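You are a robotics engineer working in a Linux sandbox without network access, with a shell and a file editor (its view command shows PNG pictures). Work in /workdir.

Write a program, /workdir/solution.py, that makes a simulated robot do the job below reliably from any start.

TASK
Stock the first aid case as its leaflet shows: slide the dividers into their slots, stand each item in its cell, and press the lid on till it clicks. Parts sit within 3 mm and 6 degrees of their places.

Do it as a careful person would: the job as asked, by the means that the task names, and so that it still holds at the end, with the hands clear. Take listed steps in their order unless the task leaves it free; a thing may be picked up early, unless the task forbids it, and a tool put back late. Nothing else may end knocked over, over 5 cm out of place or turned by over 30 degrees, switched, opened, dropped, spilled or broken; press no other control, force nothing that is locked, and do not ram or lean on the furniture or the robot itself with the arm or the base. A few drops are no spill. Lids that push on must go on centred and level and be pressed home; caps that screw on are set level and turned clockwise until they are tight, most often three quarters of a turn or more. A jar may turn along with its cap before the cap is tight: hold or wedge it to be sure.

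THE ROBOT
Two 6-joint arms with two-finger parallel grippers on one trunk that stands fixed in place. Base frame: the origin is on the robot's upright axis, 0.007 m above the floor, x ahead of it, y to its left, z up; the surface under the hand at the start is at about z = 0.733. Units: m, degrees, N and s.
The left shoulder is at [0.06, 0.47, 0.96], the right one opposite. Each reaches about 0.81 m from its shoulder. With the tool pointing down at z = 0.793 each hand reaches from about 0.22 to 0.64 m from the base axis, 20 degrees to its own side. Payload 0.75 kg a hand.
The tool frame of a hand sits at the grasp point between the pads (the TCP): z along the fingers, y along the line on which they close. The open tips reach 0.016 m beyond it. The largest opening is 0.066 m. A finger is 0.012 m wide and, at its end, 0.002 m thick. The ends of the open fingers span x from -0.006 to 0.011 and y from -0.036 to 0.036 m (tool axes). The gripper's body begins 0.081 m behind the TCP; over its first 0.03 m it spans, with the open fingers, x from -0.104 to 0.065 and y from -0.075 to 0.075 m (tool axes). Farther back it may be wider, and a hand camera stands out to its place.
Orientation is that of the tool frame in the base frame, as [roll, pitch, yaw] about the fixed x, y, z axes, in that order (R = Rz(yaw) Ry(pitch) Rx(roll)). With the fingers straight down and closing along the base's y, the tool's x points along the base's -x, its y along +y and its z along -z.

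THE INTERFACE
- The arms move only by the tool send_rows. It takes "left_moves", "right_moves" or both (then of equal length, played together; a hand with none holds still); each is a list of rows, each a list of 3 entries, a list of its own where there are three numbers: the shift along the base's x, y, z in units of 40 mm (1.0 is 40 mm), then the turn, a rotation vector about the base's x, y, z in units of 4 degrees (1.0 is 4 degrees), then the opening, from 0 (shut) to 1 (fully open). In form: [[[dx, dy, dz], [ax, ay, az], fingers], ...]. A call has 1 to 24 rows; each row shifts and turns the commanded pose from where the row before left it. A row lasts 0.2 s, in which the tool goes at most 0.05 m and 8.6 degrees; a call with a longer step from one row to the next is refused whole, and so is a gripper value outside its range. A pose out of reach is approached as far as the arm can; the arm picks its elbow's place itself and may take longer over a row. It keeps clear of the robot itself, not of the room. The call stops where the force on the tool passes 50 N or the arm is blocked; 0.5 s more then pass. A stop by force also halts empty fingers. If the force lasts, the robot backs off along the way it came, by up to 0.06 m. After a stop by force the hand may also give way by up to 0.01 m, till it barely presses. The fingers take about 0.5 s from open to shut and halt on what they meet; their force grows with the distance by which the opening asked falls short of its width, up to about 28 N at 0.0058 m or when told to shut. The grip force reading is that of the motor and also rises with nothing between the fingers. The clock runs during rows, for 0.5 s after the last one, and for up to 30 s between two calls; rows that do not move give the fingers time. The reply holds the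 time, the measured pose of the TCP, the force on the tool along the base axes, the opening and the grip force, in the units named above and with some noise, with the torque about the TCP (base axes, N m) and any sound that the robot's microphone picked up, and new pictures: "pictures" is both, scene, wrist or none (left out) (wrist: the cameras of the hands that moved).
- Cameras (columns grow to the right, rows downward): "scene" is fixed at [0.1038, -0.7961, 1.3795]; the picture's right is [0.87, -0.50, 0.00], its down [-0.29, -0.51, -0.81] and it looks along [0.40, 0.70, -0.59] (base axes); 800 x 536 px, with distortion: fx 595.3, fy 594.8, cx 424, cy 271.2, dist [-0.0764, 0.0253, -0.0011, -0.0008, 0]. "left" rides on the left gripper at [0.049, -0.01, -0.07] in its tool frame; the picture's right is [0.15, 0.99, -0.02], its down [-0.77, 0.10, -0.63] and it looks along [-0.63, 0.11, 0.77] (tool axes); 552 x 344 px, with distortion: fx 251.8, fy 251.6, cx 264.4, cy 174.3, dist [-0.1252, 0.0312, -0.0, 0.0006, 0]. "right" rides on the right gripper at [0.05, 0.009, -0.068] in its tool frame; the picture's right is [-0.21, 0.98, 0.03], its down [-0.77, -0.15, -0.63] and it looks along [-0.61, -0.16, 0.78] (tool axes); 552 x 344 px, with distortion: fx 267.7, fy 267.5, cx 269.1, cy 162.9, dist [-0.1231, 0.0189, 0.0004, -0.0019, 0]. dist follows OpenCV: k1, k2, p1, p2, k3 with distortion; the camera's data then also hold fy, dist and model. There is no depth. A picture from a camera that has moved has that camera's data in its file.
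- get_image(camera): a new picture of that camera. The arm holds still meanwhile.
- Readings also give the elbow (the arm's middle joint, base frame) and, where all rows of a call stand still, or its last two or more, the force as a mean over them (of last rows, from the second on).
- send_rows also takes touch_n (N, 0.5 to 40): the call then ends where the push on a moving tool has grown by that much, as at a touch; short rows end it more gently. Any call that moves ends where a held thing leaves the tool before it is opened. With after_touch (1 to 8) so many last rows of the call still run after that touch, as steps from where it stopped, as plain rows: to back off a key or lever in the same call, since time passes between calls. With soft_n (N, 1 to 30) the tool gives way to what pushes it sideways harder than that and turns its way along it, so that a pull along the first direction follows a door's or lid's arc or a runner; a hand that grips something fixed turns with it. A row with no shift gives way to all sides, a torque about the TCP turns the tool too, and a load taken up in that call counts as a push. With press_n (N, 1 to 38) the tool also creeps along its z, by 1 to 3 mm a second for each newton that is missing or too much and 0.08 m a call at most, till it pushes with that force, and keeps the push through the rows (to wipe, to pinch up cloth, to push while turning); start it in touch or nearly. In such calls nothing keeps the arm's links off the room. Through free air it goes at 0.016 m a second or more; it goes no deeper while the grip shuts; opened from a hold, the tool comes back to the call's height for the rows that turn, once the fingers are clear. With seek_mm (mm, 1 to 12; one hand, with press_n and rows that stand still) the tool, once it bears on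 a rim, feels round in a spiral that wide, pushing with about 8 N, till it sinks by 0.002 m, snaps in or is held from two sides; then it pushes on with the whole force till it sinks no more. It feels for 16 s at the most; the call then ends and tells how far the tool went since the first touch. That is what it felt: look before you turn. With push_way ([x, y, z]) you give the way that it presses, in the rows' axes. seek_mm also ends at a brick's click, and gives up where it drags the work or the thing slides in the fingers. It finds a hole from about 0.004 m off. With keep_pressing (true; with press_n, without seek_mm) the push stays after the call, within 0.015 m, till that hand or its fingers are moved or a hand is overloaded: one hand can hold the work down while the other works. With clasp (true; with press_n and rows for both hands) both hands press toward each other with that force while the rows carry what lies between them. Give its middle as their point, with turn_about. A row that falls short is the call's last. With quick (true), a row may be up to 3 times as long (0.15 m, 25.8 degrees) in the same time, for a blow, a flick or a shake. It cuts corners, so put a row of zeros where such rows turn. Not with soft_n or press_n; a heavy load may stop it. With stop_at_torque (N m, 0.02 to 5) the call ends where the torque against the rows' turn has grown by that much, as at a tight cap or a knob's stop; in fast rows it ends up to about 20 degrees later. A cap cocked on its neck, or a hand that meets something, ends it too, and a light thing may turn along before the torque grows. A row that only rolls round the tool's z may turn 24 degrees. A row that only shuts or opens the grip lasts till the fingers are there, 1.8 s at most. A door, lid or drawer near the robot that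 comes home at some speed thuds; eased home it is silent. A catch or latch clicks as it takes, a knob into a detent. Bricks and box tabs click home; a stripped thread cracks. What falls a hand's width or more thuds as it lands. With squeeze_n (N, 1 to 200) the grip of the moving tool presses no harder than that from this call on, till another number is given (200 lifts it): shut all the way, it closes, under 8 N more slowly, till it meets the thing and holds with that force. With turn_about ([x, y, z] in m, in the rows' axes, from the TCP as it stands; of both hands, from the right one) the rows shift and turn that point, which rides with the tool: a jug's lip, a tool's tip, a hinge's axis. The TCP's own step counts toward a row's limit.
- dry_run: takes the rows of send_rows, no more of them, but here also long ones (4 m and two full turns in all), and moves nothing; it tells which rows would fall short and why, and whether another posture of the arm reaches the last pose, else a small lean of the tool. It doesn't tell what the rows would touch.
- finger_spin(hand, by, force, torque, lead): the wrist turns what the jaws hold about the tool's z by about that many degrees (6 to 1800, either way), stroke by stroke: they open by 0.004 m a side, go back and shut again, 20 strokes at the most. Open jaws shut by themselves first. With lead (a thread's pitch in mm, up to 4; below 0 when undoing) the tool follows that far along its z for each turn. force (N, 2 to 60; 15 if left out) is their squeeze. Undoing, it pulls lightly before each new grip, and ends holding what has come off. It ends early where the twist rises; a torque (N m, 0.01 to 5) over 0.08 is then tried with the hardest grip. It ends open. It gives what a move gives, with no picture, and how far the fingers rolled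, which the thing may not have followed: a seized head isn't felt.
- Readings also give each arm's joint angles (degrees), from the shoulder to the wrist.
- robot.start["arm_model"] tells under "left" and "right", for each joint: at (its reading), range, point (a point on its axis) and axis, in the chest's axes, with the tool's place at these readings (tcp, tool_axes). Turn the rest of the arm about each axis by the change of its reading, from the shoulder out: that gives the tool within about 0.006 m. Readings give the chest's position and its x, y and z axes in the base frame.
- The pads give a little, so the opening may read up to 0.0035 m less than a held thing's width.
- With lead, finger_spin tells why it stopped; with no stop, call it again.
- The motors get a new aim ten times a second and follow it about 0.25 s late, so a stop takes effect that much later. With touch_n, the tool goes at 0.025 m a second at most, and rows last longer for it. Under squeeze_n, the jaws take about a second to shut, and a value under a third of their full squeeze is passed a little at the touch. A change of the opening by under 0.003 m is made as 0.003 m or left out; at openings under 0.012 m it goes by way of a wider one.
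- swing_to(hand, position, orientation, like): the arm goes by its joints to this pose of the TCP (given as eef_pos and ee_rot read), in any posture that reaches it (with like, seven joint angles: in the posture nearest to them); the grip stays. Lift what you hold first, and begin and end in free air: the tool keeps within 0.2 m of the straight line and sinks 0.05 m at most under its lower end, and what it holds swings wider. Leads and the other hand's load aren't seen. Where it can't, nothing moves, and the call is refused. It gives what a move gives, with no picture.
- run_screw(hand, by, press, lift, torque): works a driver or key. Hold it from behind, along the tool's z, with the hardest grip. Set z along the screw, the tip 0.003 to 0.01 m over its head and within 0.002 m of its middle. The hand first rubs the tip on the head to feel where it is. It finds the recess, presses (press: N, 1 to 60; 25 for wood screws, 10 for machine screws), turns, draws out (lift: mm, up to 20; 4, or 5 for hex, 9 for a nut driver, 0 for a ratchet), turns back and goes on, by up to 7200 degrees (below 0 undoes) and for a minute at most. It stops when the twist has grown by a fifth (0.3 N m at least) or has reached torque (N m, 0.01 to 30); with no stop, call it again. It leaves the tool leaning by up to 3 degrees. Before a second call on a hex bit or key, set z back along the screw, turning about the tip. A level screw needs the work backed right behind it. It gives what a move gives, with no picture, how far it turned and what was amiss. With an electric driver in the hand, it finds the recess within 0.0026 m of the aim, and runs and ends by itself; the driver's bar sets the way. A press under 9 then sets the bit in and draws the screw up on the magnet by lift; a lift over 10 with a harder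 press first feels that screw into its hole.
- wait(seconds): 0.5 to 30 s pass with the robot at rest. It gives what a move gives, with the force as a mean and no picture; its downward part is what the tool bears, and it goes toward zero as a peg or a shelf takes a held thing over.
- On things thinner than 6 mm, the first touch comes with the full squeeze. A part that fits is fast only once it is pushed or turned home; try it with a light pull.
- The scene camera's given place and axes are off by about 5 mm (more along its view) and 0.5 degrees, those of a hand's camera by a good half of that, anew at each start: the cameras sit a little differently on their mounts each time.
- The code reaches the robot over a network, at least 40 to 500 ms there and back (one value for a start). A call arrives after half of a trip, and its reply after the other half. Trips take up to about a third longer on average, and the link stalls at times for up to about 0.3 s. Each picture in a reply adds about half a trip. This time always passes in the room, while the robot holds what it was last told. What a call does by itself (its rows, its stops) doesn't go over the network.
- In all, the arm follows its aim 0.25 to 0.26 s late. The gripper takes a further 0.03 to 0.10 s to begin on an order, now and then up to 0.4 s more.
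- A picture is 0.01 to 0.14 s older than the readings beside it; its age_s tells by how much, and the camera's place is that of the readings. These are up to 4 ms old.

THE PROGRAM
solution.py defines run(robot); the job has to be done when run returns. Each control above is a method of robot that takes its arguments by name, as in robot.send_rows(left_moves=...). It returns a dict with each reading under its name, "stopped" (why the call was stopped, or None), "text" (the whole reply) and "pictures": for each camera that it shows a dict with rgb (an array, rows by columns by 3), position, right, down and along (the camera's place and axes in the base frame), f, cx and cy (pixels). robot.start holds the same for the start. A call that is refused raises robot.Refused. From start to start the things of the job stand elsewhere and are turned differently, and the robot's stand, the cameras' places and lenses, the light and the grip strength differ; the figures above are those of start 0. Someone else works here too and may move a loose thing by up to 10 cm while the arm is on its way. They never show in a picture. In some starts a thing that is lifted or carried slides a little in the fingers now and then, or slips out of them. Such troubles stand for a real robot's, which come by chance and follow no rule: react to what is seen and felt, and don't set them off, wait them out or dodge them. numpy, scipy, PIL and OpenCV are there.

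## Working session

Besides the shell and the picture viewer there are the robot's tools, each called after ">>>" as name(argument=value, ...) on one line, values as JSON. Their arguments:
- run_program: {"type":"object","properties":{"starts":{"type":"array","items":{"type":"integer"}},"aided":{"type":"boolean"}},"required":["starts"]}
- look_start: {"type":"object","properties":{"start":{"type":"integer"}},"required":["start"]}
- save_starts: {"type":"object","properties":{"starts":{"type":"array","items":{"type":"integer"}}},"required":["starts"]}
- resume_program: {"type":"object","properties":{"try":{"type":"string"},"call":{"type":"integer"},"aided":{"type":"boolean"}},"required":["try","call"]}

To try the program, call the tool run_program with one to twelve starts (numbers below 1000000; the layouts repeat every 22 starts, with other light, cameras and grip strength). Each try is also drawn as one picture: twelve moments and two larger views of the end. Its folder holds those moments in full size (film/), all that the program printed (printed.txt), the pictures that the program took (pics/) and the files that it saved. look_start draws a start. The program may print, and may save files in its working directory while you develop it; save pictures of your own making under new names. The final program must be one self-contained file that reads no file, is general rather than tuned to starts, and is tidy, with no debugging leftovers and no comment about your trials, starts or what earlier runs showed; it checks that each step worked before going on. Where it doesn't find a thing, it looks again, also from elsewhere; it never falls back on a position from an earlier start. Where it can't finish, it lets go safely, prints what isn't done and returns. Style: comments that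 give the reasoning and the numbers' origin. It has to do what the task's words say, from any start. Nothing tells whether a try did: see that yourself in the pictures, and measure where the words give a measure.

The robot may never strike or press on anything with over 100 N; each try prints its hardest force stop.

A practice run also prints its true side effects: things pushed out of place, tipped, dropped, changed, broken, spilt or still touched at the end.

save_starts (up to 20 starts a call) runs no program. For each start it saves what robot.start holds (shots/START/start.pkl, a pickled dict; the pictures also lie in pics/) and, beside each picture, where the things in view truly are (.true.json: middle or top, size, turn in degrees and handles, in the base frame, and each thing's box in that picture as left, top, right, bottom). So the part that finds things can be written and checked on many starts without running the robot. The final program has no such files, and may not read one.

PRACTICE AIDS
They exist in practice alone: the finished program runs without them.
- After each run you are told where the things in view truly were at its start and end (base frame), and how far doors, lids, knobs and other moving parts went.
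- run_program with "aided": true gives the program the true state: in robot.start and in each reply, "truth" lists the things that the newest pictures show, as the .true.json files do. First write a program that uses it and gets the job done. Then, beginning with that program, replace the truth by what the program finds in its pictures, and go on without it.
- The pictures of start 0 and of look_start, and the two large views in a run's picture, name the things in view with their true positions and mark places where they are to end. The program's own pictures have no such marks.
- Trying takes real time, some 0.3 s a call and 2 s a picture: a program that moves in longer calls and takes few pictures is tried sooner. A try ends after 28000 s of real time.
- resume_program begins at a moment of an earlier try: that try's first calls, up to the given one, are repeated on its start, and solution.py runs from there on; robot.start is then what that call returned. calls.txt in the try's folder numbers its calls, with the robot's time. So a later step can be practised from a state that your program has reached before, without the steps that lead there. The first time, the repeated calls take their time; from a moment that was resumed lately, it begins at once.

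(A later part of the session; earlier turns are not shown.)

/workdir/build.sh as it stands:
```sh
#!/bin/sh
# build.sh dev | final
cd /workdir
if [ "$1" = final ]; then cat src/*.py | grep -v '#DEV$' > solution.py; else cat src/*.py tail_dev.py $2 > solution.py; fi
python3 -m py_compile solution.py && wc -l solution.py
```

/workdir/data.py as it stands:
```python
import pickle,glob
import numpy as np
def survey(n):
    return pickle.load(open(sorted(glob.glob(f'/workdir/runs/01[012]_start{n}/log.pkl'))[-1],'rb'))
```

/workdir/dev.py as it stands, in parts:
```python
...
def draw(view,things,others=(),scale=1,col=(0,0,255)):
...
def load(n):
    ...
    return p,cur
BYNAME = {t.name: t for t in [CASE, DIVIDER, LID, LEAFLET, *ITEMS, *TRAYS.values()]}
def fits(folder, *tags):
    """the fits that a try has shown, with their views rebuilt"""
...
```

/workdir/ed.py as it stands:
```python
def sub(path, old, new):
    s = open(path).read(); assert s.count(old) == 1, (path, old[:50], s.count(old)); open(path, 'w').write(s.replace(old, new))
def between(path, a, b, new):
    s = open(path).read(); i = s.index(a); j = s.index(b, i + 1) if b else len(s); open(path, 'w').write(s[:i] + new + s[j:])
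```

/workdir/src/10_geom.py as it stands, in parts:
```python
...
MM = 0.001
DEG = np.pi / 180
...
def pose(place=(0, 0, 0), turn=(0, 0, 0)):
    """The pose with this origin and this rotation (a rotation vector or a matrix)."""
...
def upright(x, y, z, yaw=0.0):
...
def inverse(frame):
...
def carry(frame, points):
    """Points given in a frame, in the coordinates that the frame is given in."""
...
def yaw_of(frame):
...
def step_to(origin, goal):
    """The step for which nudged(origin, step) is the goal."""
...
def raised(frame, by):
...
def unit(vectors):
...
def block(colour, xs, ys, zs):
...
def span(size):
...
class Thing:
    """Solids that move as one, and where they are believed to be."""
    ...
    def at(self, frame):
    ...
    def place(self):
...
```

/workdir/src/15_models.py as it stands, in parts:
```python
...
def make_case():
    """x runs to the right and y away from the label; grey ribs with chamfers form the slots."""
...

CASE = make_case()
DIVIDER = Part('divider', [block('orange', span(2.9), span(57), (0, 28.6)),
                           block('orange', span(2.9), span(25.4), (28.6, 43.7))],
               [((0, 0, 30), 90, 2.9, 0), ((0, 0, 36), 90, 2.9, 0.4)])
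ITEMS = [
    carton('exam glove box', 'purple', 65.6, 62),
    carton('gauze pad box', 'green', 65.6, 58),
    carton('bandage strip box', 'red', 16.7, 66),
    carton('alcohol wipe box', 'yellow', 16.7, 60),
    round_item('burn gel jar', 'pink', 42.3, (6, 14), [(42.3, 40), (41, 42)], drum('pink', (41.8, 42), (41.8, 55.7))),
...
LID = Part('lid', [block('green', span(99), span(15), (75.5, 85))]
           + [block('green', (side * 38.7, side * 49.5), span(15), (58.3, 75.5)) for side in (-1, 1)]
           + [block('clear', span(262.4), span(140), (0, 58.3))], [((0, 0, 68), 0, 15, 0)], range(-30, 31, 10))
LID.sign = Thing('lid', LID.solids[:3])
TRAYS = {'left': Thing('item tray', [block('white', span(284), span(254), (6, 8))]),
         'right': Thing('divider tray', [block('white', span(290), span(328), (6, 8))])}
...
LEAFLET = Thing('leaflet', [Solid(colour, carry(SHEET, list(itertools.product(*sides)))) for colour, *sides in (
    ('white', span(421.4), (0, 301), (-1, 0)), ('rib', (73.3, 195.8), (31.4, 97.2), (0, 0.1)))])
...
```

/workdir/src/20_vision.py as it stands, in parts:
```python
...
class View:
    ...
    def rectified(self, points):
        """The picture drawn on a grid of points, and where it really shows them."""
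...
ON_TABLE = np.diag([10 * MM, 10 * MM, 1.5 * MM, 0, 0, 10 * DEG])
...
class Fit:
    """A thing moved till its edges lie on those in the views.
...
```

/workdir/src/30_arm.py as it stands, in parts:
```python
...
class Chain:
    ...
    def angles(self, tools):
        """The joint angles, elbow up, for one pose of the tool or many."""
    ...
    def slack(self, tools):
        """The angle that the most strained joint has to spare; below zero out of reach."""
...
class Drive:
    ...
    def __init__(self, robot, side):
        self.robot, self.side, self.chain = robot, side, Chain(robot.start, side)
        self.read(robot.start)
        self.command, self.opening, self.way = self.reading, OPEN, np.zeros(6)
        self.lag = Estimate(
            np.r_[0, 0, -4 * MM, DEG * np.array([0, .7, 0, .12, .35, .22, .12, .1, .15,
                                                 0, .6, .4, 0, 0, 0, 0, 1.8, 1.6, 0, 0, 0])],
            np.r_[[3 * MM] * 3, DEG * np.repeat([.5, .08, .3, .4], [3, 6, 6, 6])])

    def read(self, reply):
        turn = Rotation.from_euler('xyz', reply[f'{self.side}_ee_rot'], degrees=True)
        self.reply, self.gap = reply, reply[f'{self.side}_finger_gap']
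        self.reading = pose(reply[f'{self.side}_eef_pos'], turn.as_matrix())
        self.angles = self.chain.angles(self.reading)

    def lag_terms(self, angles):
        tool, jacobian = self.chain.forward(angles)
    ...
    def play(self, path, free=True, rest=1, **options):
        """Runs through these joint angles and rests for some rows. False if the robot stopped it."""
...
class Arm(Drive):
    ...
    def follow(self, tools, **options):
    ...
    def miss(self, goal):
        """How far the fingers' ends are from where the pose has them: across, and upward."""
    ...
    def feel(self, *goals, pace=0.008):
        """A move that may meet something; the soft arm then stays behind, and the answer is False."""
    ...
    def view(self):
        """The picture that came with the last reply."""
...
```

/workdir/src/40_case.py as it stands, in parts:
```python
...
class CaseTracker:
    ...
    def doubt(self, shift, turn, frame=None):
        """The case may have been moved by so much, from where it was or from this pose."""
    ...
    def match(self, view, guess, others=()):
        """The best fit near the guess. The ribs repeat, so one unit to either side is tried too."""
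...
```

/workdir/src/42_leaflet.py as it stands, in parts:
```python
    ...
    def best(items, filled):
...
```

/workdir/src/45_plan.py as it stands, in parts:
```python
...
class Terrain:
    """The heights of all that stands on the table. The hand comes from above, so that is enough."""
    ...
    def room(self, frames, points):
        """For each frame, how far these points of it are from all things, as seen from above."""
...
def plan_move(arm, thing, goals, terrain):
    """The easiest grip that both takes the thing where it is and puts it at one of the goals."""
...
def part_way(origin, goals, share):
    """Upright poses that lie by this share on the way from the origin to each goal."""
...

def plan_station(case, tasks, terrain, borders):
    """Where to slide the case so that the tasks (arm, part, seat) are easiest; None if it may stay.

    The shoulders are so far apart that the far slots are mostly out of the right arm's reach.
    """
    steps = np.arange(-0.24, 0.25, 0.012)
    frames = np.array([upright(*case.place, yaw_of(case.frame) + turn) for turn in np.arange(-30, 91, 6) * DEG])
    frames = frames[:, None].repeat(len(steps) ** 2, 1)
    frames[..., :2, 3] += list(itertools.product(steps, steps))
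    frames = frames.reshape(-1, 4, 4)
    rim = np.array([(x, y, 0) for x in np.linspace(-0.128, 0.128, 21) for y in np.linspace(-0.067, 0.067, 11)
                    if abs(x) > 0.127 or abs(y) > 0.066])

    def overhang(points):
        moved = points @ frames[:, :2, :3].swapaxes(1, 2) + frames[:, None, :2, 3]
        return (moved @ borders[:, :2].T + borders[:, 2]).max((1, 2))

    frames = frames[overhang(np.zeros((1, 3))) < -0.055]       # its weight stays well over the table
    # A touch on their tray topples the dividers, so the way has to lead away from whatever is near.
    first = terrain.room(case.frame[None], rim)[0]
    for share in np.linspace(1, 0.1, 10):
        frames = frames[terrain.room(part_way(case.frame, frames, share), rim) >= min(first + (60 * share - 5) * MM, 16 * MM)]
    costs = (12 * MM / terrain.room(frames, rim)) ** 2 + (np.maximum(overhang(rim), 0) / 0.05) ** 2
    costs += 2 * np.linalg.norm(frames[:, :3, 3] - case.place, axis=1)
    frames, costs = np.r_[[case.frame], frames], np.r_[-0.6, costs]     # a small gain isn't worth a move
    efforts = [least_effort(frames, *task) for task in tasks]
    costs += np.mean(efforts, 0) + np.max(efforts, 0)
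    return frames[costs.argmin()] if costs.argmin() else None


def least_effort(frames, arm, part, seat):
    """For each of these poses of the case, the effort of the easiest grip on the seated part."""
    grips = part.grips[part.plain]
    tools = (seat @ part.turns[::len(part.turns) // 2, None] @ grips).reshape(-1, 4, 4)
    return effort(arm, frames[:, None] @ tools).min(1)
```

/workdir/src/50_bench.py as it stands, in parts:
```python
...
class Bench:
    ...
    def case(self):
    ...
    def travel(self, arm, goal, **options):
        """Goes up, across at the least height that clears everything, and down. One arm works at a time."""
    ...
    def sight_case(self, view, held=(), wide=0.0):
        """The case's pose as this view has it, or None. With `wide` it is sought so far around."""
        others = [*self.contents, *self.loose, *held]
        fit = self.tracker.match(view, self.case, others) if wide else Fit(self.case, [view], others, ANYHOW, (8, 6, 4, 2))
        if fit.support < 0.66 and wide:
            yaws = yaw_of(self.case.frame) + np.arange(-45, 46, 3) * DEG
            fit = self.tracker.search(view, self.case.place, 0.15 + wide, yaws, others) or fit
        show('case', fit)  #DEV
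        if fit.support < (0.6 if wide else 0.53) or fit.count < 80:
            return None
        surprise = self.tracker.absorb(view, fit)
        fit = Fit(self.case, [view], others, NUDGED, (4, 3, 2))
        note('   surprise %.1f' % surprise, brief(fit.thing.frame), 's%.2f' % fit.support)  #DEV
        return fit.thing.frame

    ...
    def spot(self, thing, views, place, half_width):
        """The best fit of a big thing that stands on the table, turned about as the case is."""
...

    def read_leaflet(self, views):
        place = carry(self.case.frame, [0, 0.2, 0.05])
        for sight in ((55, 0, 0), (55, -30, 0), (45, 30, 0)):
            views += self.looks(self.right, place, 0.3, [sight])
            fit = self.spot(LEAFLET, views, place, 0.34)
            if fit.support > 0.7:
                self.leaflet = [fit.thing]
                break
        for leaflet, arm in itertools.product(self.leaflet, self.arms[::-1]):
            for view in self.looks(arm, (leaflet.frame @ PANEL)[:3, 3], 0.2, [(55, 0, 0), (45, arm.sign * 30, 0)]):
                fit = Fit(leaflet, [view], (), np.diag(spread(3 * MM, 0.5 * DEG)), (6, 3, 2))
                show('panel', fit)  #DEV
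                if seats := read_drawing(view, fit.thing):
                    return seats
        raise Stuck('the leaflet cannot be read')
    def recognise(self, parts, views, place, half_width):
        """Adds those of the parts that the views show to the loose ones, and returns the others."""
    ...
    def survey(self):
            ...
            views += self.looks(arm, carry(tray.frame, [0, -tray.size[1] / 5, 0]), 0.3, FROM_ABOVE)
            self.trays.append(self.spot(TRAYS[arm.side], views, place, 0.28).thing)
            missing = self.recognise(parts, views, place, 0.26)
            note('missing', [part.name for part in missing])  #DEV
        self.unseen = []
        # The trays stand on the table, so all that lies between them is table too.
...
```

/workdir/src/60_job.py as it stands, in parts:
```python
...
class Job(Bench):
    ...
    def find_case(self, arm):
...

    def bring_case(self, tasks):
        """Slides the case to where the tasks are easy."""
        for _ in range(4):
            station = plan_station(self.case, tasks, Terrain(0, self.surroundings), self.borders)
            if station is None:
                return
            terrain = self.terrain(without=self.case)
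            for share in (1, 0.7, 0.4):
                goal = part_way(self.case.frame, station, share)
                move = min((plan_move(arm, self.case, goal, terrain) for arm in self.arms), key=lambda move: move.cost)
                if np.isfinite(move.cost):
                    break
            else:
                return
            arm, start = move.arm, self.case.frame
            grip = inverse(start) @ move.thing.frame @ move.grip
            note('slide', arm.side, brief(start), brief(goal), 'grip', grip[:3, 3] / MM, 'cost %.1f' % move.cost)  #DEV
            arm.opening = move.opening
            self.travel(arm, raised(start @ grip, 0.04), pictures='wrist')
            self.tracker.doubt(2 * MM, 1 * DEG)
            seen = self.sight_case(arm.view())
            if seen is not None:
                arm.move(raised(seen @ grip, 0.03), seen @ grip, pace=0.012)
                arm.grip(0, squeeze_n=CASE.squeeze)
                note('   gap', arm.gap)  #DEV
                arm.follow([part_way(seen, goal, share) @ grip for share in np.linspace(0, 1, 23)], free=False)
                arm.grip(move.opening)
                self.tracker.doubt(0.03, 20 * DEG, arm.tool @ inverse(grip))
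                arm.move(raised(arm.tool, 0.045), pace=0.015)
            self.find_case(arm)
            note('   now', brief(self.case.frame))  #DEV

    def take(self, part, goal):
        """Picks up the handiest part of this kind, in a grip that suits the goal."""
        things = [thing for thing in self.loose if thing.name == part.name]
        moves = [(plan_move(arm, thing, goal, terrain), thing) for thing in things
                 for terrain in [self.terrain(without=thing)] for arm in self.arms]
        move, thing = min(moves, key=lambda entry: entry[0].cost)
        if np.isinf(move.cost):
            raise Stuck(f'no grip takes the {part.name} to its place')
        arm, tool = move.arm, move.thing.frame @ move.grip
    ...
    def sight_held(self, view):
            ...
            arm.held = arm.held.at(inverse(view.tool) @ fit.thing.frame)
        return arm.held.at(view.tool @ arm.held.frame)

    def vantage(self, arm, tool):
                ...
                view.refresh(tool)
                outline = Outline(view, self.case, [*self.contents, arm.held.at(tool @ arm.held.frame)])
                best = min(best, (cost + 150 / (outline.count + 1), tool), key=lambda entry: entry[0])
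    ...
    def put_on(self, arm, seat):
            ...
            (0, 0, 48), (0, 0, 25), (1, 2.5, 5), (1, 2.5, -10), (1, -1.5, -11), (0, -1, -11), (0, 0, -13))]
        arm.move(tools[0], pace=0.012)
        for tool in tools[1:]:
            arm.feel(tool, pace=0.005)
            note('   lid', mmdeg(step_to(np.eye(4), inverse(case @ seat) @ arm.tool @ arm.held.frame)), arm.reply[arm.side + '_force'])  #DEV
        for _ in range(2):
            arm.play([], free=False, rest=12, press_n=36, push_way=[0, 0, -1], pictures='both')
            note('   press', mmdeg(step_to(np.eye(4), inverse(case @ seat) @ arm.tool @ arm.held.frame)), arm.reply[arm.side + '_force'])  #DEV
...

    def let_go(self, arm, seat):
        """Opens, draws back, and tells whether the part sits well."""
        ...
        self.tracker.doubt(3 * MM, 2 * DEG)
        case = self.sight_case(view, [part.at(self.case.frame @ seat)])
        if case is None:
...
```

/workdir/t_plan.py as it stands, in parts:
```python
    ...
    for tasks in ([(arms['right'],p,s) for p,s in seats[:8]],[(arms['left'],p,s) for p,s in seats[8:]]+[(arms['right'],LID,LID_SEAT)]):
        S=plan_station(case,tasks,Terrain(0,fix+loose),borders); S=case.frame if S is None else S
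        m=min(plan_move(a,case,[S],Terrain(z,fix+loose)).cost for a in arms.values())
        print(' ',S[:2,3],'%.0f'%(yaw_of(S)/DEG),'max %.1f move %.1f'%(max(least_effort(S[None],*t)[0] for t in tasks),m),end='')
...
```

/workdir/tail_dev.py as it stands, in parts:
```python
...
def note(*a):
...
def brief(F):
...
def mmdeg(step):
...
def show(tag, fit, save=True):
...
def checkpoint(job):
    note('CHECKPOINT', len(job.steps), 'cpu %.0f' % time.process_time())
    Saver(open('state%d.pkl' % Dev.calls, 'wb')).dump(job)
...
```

```bash
cd /workdir && export OMP_NUM_THREADS=1 OPENBLAS_NUM_THREADS=1 && cat > t_map2.py <<'E'
from dev import *
import dev; dev.note=lambda *a:0
L=pickle.load(open('cal/leaflets.pkl','rb')); P={p.name:p for p in ITEMS+[LID]}; P['case divider']=DIVIDER
ims=[]
for n in map(int,sys.argv[1:]):
    V,c,tr,arms=load(n); z=c['case'][2,3]; T=pickle.load(open(f'cal/trays{n}.pkl','rb')); trays=[TRAYS[h].at(upright(*T[h][:2,3],z,yaw_of(T[h]))) for h in T]
    loose=[P[t[0]].at(t[1]) for t in pickle.load(open(f'cal/things{n}.pkl','rb')) if t[3]>.5]
    xs,ys=np.meshgrid(np.arange(1.0,0.1,-.002),np.arange(.8,-.6,-.002),indexing='ij'); pts=np.dstack([xs,ys,np.full(xs.shape,z)])
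    I,W=zip(*(v.rectified(pts) for v in V)); W=np.array(W)*np.array([(unit(v.eye-pts)[...,2])**8 for v in V])
    im=np.clip((np.array(I)*W[...,None]).sum(0)/(W.sum(0)[...,None]+1e-9),0,255).astype(np.uint8)[...,::-1].copy()
    px=lambda p:np.c_[(.8-p[:,1])/.002,(1-p[:,0])/.002].astype(np.int32)
    for t in trays+loose+[CASE.at(c['case']),LEAFLET.at(L[n])]: cv2.polylines(im,[cv2.convexHull(px(carry(t.frame,t.corners)))],True,(0,0,255),1)
    cv2.circle(im,tuple(px(np.array([[.06,-.47]]))[0].tolist()),int(.72/.002),(255,0,0),1)
    ims.append(im)
cv2.imwrite('v/a.png',np.hstack(ims))
E
python3 t_map2.py 13 21 2>&1 | tail
```

```text
(no output)
```

View /workdir/v/a.png

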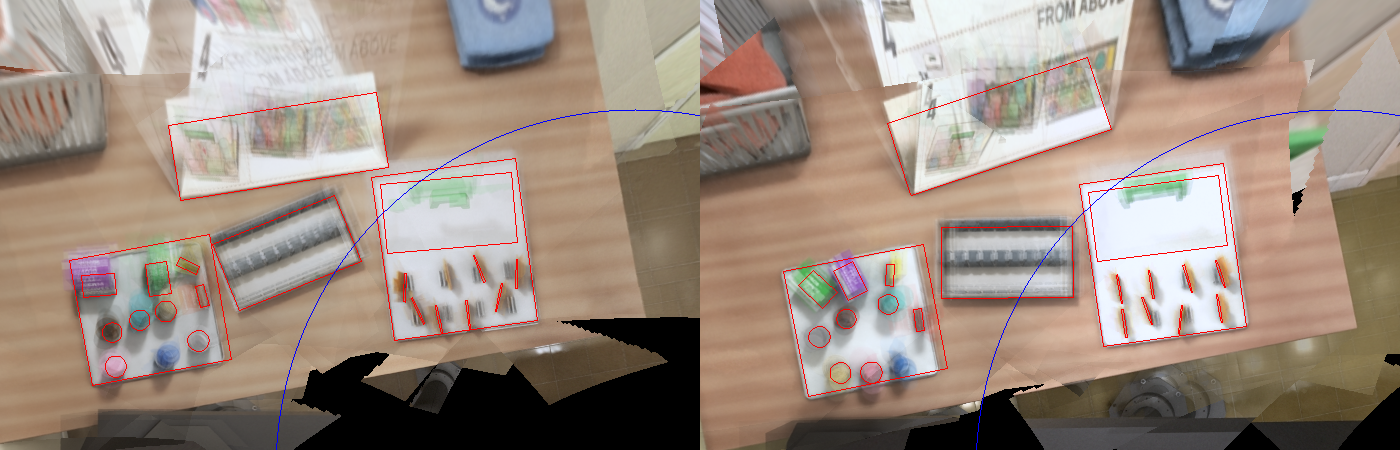

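```bash
cd /workdir && grep -E "slide|now" runs/018*/log.txt | cut -c10-170; grep -E "fit (item|divider) tray" runs/018*/log.txt | cut -c10-120
```

```text
start0/log.txt: 26 slide left (487.2 9.5 732.3 y-85.7 t0.0) (403.2 -14.5 732.3 y-37.7 t0.0) grip [-36.8  -0.   34.4] cost 1.2
start0/log.txt: 33    now (405.4 -11.9 732.9 y-42.7 t0.0)
start0/log.txt:154 slide left (404.1 -13.6 731.2 y-42.1 t0.0) (380.1 46.4 731.2 y35.9 t0.0) grip [-109.   -0.   34.] cost 1.6
start0/log.txt:162    now (391.1 34.0 732.0 y26.2 t0.0)
start13/log.txt: 27 slide left (490.3 234.1 733.0 y-67.4 t0.0) (370.3 150.1 733.0 y-25.4 t0.0) grip [-9.  0. 34.] cost 0.5
start13/log.txt: 34    now (375.6 152.3 734.2 y-24.4 t0.0)
start13/log.txt: 34 slide left (375.6 152.3 734.2 y-24.4 t0.0) (327.6 152.3 734.2 y-24.4 t0.0) grip [-9.  0. 34.] cost 0.5
start13/log.txt: 41    now (334.8 152.4 735.2 y-23.6 t0.0)
start5/log.txt: 26 slide right (584.4 -20.2 739.4 y-103.9 t0.0) (488.4 -20.2 739.4 y-43.9 t0.0) grip [128.3 -44.3  37.4] cost 2.2
start5/log.txt: 34    now (497.3 -23.1 739.6 y-46.8 t0.0)
start5/log.txt:158 slide left (496.0 -25.7 738.4 y-48.1 t0.0) (460.0 46.3 738.4 y-18.1 t0.0) grip [-110.4   -0.    34.2] cost 1.6
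start5/log.txt:166    now (463.3 41.3 739.7 y-20.0 t0.0)
start5/log.txt:166 slide left (463.3 41.3 739.7 y-20.0 t0.0) (391.3 65.3 739.7 y70.0 t0.0) grip [-109.   -0.   34.] cost 1.5
start5/log.txt:174    now (397.0 68.6 740.2 y67.5 t0.0)
start7/log.txt: 26 slide left (489.3 111.4 738.4 y-78.0 t0.0) (393.3 63.4 738.4 y-36.0 t0.0) grip [-10.4   0.   34.2] cost 0.6
start7/log.txt: 33    now (397.8 67.2 739.0 y-37.0 t0.0)
start7/log.txt:155 slide left (393.2 61.6 738.3 y-38.3 t0.0) (369.2 73.6 738.3 y51.7 t0.0) grip [-109.   -0.   34.] cost 1.6
start7/log.txt:158    now (393.3 61.0 738.4 y-38.2 t0.0)
start7/log.txt:158 slide left (393.3 61.0 738.4 y-38.2 t0.0) (369.3 73.0 738.4 y51.8 t0.0) grip [-109.   -0.   34.] cost 1.6
start7/log.txt:165    now (378.0 69.4 738.9 y46.8 t0.0)
start0/log.txt: 18    fit divider tray (449.3 -306.1 733.8 y-86.0 t0.0) s0.68 c0.92 n211
start0/log.txt: 21    fit divider tray (450.0 -306.5 734.0 y-86.1 t0.0) s0.62 c0.89 n703
start0/log.txt: 23    fit item tray (407.0 330.9 716.1 y-87.4 t0.0) s0.54 c0.81 n248
start0/log.txt: 26    fit item tray (408.8 327.9 722.1 y-87.7 t0.0) s0.47 c0.78 n881
start13/log.txt: 19    fit divider tray (496.4 -102.4 734.5 y-81.7 t0.0) s0.90 c0.90 n146
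start13/log.txt: 22    fit divider tray (496.0 -102.4 734.6 y-81.6 t0.0) s0.84 c0.89 n590
start13/log.txt: 24    fit item tray (368.9 504.0 723.0 y-78.4 t0.0) s0.54 c0.79 n243
start13/log.txt: 27    fit item tray (369.1 499.5 724.5 y-78.9 t0.0) s0.48 c0.76 n871
start5/log.txt: 18    fit divider tray (459.6 -302.8 748.9 y-108.7 t0.0) s0.70 c0.91 n250
start5/log.txt: 21    fit divider tray (455.7 -306.4 740.5 y-109.3 t0.0) s0.63 c0.89 n845
start5/log.txt: 23    fit item tray (595.7 313.2 742.7 y-100.8 t0.0) s0.64 c0.73 n228
start5/log.txt: 26    fit item tray (595.5 315.0 740.3 y-100.9 t0.0) s0.53 c0.74 n839
start7/log.txt: 18    fit divider tray (412.2 -221.7 740.2 y-82.5 t0.0) s0.57 c0.83 n173
start7/log.txt: 21    fit divider tray (476.5 -213.3 738.5 y-82.2 t0.0) s0.63 c0.89 n853
start7/log.txt: 23    fit item tray (379.4 402.4 752.4 y-82.0 t0.0) s0.51 c0.79 n237
start7/log.txt: 26    fit item tray (377.5 405.4 751.4 y-81.0 t0.0) s0.42 c0.79 n872
```

```bash
cd /workdir && export OMP_NUM_THREADS=1 OPENBLAS_NUM_THREADS=1 && cat > t_tray2.py <<'E'
from dev import *
ims=[]
def tray(l,w):
    return Thing('tray',[block('white',span(l),span(w),(6,8))])
for fo in ('018_start0','018_start5','018_start7','018_start13'):
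    z=[f for f in fits(fo,'case')][13].frame[2,3]
    for f in fits(fo,'item tray','divider tray'):
        if len(f.views)<3: continue
        l,w=f.thing.size[:2]/MM; F=upright(*f.frame[:2,3],z,yaw_of(f.frame)); fr=ON_TABLE*[1,1,.3,1,1,1]
        R=[(Fit(tray(l*a,w*b).at(F),f.views,(),fr,(8,4,3)),a,b) for a in np.arange(.91,1.095,.015) for b in np.arange(.91,1.095,.015) if abs(a-b)<.05]
        R.sort(key=lambda r:-r[0].support); print(fo,f.name,[('%.2f'%r[0].support,round(r[1],3),round(r[2],3)) for r in R[:4]],'%.1f'%((R[0][0].thing.place[2]-z)/MM))
        ims.append(draw(f.views[1],[R[0][0].thing]))
cv2.imwrite('v/a.png',np.vstack([np.hstack(ims[i:i+2]) for i in (0,4)]))
E
python3 t_tray2.py 2>&1 | sed 's/np.float64//g' | tail
```

```text
018_start0 divider tray [('0.81', (1.0), (0.97)), ('0.79', (1.0), (0.955)), ('0.73', (1.015), (0.985)), ('0.68', (1.0), (0.985))] 0.6
018_start0 item tray [('0.74', (0.97), (0.94)), ('0.73', (0.955), (0.94)), ('0.73', (0.925), (0.94)), ('0.72', (0.94), (0.94))] -1.5
018_start5 divider tray [('0.75', (1.0), (0.97)), ('0.67', (1.0), (1.03)), ('0.65', (1.015), (0.985)), ('0.65', (1.0), (1.045))] 0.5
018_start5 item tray [('0.63', (1.015), (0.97)), ('0.61', (0.97), (0.925)), ('0.60', (1.015), (1.03)), ('0.59', (1.0), (0.955))] -1.5
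018_start7 divider tray [('0.66', (1.0), (0.97)), ('0.66', (1.0), (0.955)), ('0.64', (0.97), (0.955)), ('0.64', (1.0), (1.0))] 0.1
018_start7 item tray [('0.68', (1.06), (1.045)), ('0.66', (1.045), (1.03)), ('0.66', (1.06), (1.015)), ('0.62', (1.045), (1.0))] -1.5
018_start13 divider tray [('0.84', (1.0), (1.0)), ('0.83', (1.0), (1.015)), ('0.83', (1.0), (0.955)), ('0.82', (1.0), (0.985))] 1.2
018_start13 item tray [('0.62', (0.925), (0.97)), ('0.60', (0.925), (0.955)), ('0.59', (0.94), (0.97)), ('0.59', (0.91), (0.955))] -0.3
```

View /workdir/v/a.png

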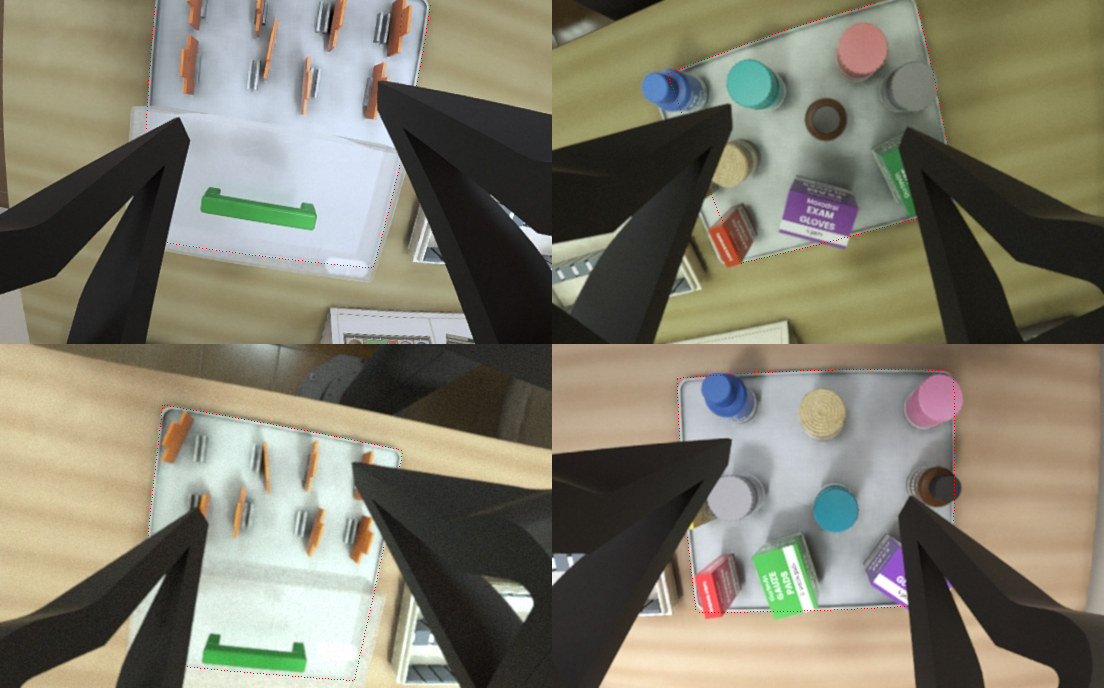

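```bash
cd /workdir && export OMP_NUM_THREADS=1 OPENBLAS_NUM_THREADS=1 && python3 - <<'E'
from ed import *
m='src/15_models.py'
between(m,"TRAYS = {","\nSHEET =","""TRAYS = {'left': make_tray(span(284), span(254)), 'right': make_tray(span(290), span(318))}     # roughly
""")
sub(m,"CASE = make_case()","""def make_tray(xs, ys):
    return Thing('tray', [block('white', xs, ys, (6, 8))])


CASE = make_case()""")
p='src/45_plan.py'
between(p,"def plan_station(","def least_effort",'''FOOT = np.array([(x, y, 0) for x in np.linspace(-0.128, 0.128, 21) for y in np.linspace(-0.067, 0.067, 11)
                 if abs(x) > 0.127 or abs(y) > 0.066])      # points round the case's foot


def plan_station(case, tasks, terrain, borders):
    """Where to slide the case so that the tasks (arm, part, seat) are easiest; None if it may stay.

    The shoulders are so far apart that the far slots are mostly out of the right arm's reach.
    """
    steps = np.arange(-0.24, 0.25, 0.012)
    frames = np.array([upright(*case.place, yaw_of(case.frame) + turn) for turn in np.arange(-30, 91, 6) * DEG])
    frames = frames[:, None].repeat(len(steps) ** 2, 1)
    frames[..., :2, 3] += list(itertools.product(steps, steps))
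    frames = frames.reshape(-1, 4, 4)

    def overhang(points):
        moved = points @ frames[:, :2, :3].swapaxes(1, 2) + frames[:, None, :2, 3]
        return (moved @ borders[:, :2].T + borders[:, 2]).max((1, 2))

    frames = frames[overhang(np.zeros((1, 3))) < -0.055]       # its weight stays well over the table
    frames = frames[terrain.room(frames, FOOT) > 8 * MM]
    for share in np.arange(0.2, 1, 0.2):                        # a slide can bend so far round a corner
        frames = frames[terrain.room(part_way(case.frame, frames, share), FOOT) > -25 * MM]
    costs = (12 * MM / terrain.room(frames, FOOT)) ** 2 + (np.maximum(overhang(FOOT), 0) / 0.05) ** 2
    costs += 2 * np.linalg.norm(frames[:, :3, 3] - case.place, axis=1)
    frames, costs = np.r_[[case.frame], frames], np.r_[-0.6, costs]     # a small gain isn't worth a move
    efforts = [least_effort(frames, *task) for task in tasks]
    costs += np.mean(efforts, 0) + np.max(efforts, 0)
    return frames[costs.argmin()] if costs.argmin() else None


def plan_slide(origin, goal, terrain):
    """Poses of the case, some 20 mm or 8 degrees apart, that lead to the goal along the middle of gaps."""
    count = np.ceil(max(np.linalg.norm(step_to(origin, goal).reshape(2, 3), axis=1) / (0.02, 8 * DEG)))
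    shifts = np.array([pose((x * MM, y * MM, 0)) for x in range(-14, 15, 2) for y in range(-14, 15, 2)])
    way = [origin]
    for left in np.arange(count, 1, -1):
        frames = shifts @ part_way(way[-1], goal, 1 / left)
        costs = np.exp(-terrain.room(frames, FOOT) / (6 * MM)) + np.sum((shifts[:, :3, 3] / 0.02) ** 2, 1)
        way.append(frames[costs.argmin()])
    return way[1:] + [goal]


''')
b='src/50_bench.py'
sub(b,"""            self.trays.append(self.spot(TRAYS[arm.side], views, place, 0.28).thing)
            missing = self.recognise(parts, views, place, 0.26)
""","""            missing = self.recognise(parts, views, place, 0.26)
            self.trays.append(self.measure_tray(self.spot(TRAYS[arm.side], views, place, 0.28).thing, views))
""")
sub(b,"    def read_leaflet(self",'''    def measure_tray(self, tray, views):
        """The trays come in various sizes, so each side is shifted to where the views confirm it best."""
        frame = raised(tray.frame, self.tracker.table - tray.place[2])
        sides = np.transpose(span(tray.size[:2] / MM))
        for side in np.eye(4).reshape(4, 2, 2):
            sides = max((sides + by * side for by in range(-24, 25, 3)), key=lambda sides: Fit(
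                make_tray(*sides).at(frame), views, self.loose, 0.02 * ON_TABLE, (3,)).support)
        tray = make_tray(*sides).at(frame)
        show('tray', Fit(tray, views, self.loose, 0.02 * ON_TABLE, (3,))); note('   sides', sides.ravel())  #DEV
        return tray

    def read_leaflet(self''')
j='src/60_job.py'
between(j,"    def bring_case(","    def take(",'''    def bring_case(self, tasks):
        """Slides the case to where the tasks are easy."""
        # A touch on their tray topples the dividers, so it is given a wider berth.
        berths = [tray.at(pose(shift) @ tray.frame) for tray in self.trays[:1] for shift in ((0, 7 * MM, 0),)
                  if any(thing.name == DIVIDER.name for thing in self.loose)]
        obstacles = Terrain(0, self.surroundings + berths)
        for _ in range(5):
            station = plan_station(self.case, tasks, obstacles, self.borders)
            if station is None:
                return
            terrain, way = self.terrain(without=self.case), plan_slide(self.case.frame, station, obstacles)
            note('station', brief(station), 'room', obstacles.room(np.array([self.case.frame, *way]), FOOT) / MM)  #DEV
            while way:
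                move = min((plan_move(arm, self.case, way[-1], terrain) for arm in self.arms), key=lambda move: move.cost)
                if np.isfinite(move.cost):
                    self.slide_case(move, way)
                    self.find_case(move.arm)
                    break
                del way[-2:]
            note('   now', brief(self.case.frame))  #DEV

    def slide_case(self, move, way):
        """The case twists in the fingers and the arm trails, so each leg starts from a new sighting."""
        arm, grip = move.arm, inverse(self.case.frame) @ move.thing.frame @ move.grip
        note('slide', arm.side, brief(self.case.frame), brief(way[-1]), 'grip', grip[:3, 3] / MM, 'cost %.1f' % move.cost)  #DEV
        arm.opening = move.opening
        self.travel(arm, raised(self.case.frame @ grip, 0.05), pictures='wrist')
        self.tracker.doubt(2 * MM, 1 * DEG)
        seen = self.sight_case(arm.view())
        if seen is None:
            return
        tool = seen @ grip
        arm.move(raised(tool, 0.025), pace=0.012)
        if arm.feel(tool):
            arm.grip(0, squeeze_n=CASE.squeeze)
            note('   gap', arm.gap)  #DEV
            for goal in way + way[-1:]:
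                tool = goal @ inverse(raised(self.case.frame, goal[2, 3] - self.tracker.table)) @ tool
                if arm.gap < 2 * MM or arm.chain.slack(tool) < -2 * DEG:
                    break
                moved = arm.move(tool, pace=0.008, free=False, pictures='wrist')
                self.tracker.doubt(4 * MM, 3 * DEG, arm.tool @ inverse(grip))
                if self.sight_case(arm.view()) is None or not moved or arm.miss(tool).max() > 0.015:
                    break
                grip = inverse(self.case.frame) @ arm.tool
                note('   leg', mmdeg(step_to(goal, self.case.frame))[[0, 1, 5]], mmdeg(step_to(tool, arm.tool)))  #DEV
            arm.move(arm.tool, free=False)      # so that the arm doesn't spring on when it lets go
            arm.grip(move.opening)
        self.tracker.doubt(0.01, 5 * DEG)
        arm.move(raised(arm.tool, 0.045), pace=0.015)

''')
between(j,"        for _ in range(2):\n            arm.play([], free=False, rest=12","    def let_go(",'''        for depth in np.arange(0.012, 0.1, 0.012):
            if arm.heard or arm.reply[arm.side + '_force'][2] > 44 or not arm.follow([raised(tools[-1], -depth)], free=False):
                break
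            note('   press', depth, mmdeg(step_to(np.eye(4), inverse(case @ seat) @ arm.tool @ arm.held.frame)), arm.reply[arm.side + '_force'])  #DEV
        arm.move(arm.tool, free=False)
        note('   rest', mmdeg(step_to(np.eye(4), inverse(case @ seat) @ arm.tool @ arm.held.frame)), arm.reply[arm.side + '_force'])  #DEV

''')
sub(j,"        arm.move(tools[0], pace=0.012)\n        for tool in tools[1:]:","        arm.move(tools[0], pace=0.012)\n        arm.heard = ''\n        for tool in tools[1:]:")
sub(j,"[*self.contents, arm.held.at(tool @ arm.held.frame)]","[*self.contents, arm.held.sign.at(tool @ arm.held.frame)]")
sub(j,"        return arm.held.at(view.tool @ arm.held.frame)","        return arm.held.sign.at(view.tool @ arm.held.frame)")
sub(j,"[part.at(self.case.frame @ seat)])","[part.sign.at(self.case.frame @ seat)])")
a='src/30_arm.py'
sub(a,"        self.read(robot.start)\n","        self.heard = ''\n        self.read(robot.start)\n")
sub(a,"        self.angles = self.chain.angles(self.reading)\n","        self.angles = self.chain.angles(self.reading)\n        self.heard += str(reply.get('heard') or '')\n")
sub('dev.py',"BYNAME = {t.name: t for t in [CASE, DIVIDER, LID, LEAFLET","BYNAME = {t.name: t for t in [CASE, DIVIDER, LID, LEAFLET")
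sub('t_plan.py',"""        S=plan_station(case,tasks,Terrain(0,fix+loose),borders); S=case.frame if S is None else S
""","""        ob=Terrain(0,fix+loose+[t.at(pose((0,.007,0))@t.frame) for t in trays if t.place[1]<case.place[1] and len(tasks)==8]); S=plan_station(case,tasks,ob,borders); S=case.frame if S is None else S
        r=ob.room(np.array([case.frame]+plan_slide(case.frame,S,ob)),FOOT)/MM; print(' room %.0f %.0f'%(r[0],r[1:].min()),end='')
""")
E
(python3 t_plan.py $(seq 9 17) 2>&1 | tail -25 > /tmp/o1 & python3 t_plan.py 21 18 19 20 22 $(seq 4 8) 2>&1 | tail -25 > /tmp/o2; wait; cat /tmp/o1 /tmp/o2)
```

```text
9: room 3 9  [ 0.46 -0.08] -38 max 0.3 move 1.4 room 40 20  [0.41 0.  ] -8 max 1.7 move 1.0  1.8s
10: room 41 23  [ 0.39 -0.02] -35 max 0.3 move 1.1 room 42 63  [0.38 0.06] -5 max 0.5 move 0.7  2.5s
11: room 24 9  [ 0.4  -0.02] -9 max 0.7 move 1.4 room 35 11  [0.36 0.05] 81 max 0.4 move 0.8  1.8s
12: room 30 12  [0.44 0.11] -34 max 2.2 move 0.7 room 21 30  [0.45 0.13] 56 max 1.3 move 0.6  1.6s
13: room 9 9  [0.49 0.23] -68 max inf move 0.5 room 9 17  [0.36 0.18] -86 max 1.6 move 0.5  1.5s
14: room 23 16  [0.45 0.06] -36 max 1.3 move 2.2 room 31 31  [0.45 0.06] -36 max 1.4 move 0.6  2.2s
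15: room 26 23  [0.39 0.1 ] -36 max 1.2 move 0.6 room 31 29  [0.36 0.08] -66 max 0.5 move 0.5  2.3s
16: room 4 12  [0.41 0.08] -32 max 1.3 move 0.6 room 23 29  [0.42 0.08] 46 max 0.5 move 0.6  1.7s
17: room 22 13  [ 0.45 -0.02] -30 max 0.7 move 2.2 room 35 59  [0.44 0.05] -12 max 1.2 move 1.1  1.9s
21: room 20 12  [0.37 0.16] -29 max 2.5 move 0.5 room 26 26  [0.4  0.11] 13 max 1.2 move 0.5  1.7s
18: room 27 23  [0.37 0.04] -69 max 1.1 move 0.6 room 30 30  [0.37 0.04] -69 max 0.5 move 0.5  1.9s
19: room 20 17  [ 0.45 -0.  ] -37 max 0.7 move 1.8 room 39 52  [0.44 0.05] -13 max 1.2 move 0.9  1.6s
20: room 28 16  [0.43 0.03] -38 max 0.8 move 1.5 room 36 36  [0.43 0.03] -38 max 1.1 move 0.7  1.9s
22: room 32 24  [0.38 0.01] -38 max 0.3 move 1.2 room 39 39  [0.38 0.01] -38 max 0.9 move 0.6  2.3s
4: room 22 21  [0.44 0.03] -39 max 0.8 move 0.8 room 34 34  [0.44 0.03] -39 max 1.1 move 0.7  2.1s
5: room 27 13  [ 0.5  -0.02] -38 max 1.1 move 2.4 room 35 62  [0.48 0.05] -14 max 1.6 move 1.3  2.1s
6: room 27 14  [0.38 0.09] -32 max 1.1 move 0.6 room 30 38  [0.38 0.07] 4 max 0.5 move 0.5  1.8s
7: room 35 21  [0.38 0.09] -30 max 1.0 move 0.6 room 35 40  [0.38 0.07] 6 max 0.5 move 0.5  2.2s
8: room 14 9  [ 0.44 -0.03] -21 max 0.7 move 1.8 room 30 11  [0.4  0.04] 69 max 0.8 move 1.1  2.1s
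```

```bash
cd /workdir && export OMP_NUM_THREADS=1 OPENBLAS_NUM_THREADS=1 && python3 - <<'E'
from ed import *
p='src/45_plan.py'
sub(p,"< -0.055]       #","< -0.035]       #")
sub(p,"efforts = [least_effort(frames, *task) for task in tasks]","efforts = np.minimum([least_effort(frames, *task) for task in tasks], 20)")
E
python3 t_plan.py 13 21 12 2>&1 | tail -25; ./build.sh dev; cat > sm.py <<'E'
"""sm.py RUN [-v]: anomalies in tries' logs"""
import sys, re, glob, math, numpy as np
verbose = '-v' in sys.argv
for pat in (a for a in sys.argv[1:] if a != '-v'):
  for f in sorted(glob.glob(f'/workdir/runs/{pat}*/log.txt'), key=lambda f: int(f.split('start')[1].split('/')[0])):
    print('==', f.split('/')[-2]); what = ''
    for l in open(f):
        w = l.split(); t = re.sub(r'\s+', ' ', l.strip()).replace('[ ', '[')
        if len(w) < 2: continue
        k = w[1]; odd = False
        if k == 'take':
            m = re.match(r'(\d+) take (.*) (left|right) .* cost (\S+) .*axis \[(.*)\]', t)
            what = '%s %s c%s L%.0f' % (m[2][:9], m[3][0], m[4], math.degrees(math.acos(min(1, -float(m[5].split()[2]) / 100))))
        elif k == 'fit' and w[2] in ('before', 'held'): odd = float(w[-3][1:]) < .5; t = ' '.join(w[:3] + w[-3:])
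        elif k == 'in' and w[2] == 'hand':
            v = np.abs(np.array(t[t.index('[') + 1:t.index(']')].split(), float)); odd = v[:3].max() > 4 or v[3:].max() > 5; t = t[:t.index(']')]
        elif k == 'shift': v = np.abs(np.array(t[t.index('[') + 1:t.index(']')].split(), float)); odd = v[:2].max() > 7
        elif k == 'corner': odd = float(w[2]) < 3
        elif k == 'half': odd = float(w[2]) < 9
        elif k == 'SEAT':
            v = np.abs(np.array(t[t.index('[') + 1:t.index(']')].split(), float)); odd = v[:3].max() > 2.4 or v[3:].max() > 5
        elif k == 'surprise': odd = float(w[2]) > 6; t = ' '.join(w[:3])
        else: odd = k.isupper() and k != 'CHECKPOINT' or k == 'missing' and w[2] != '[]' or 'Error' in l
        if odd: print('  %s | %s' % (t[:150], what))
E
```

```text
13: room 9 12  [0.35 0.17] -26 max 2.5 move 0.5 room 22 23  [0.41 0.12] 10 max 1.4 move 0.5  1.8s
21: room 20 12  [0.37 0.16] -29 max 2.5 move 0.5 room 26 26  [0.4  0.11] 13 max 1.2 move 0.5  1.7s
12: room 30 12  [0.44 0.11] -34 max 2.2 move 0.7 room 21 30  [0.45 0.13] 56 max 1.3 move 0.6  1.8s
1699 solution.py
```

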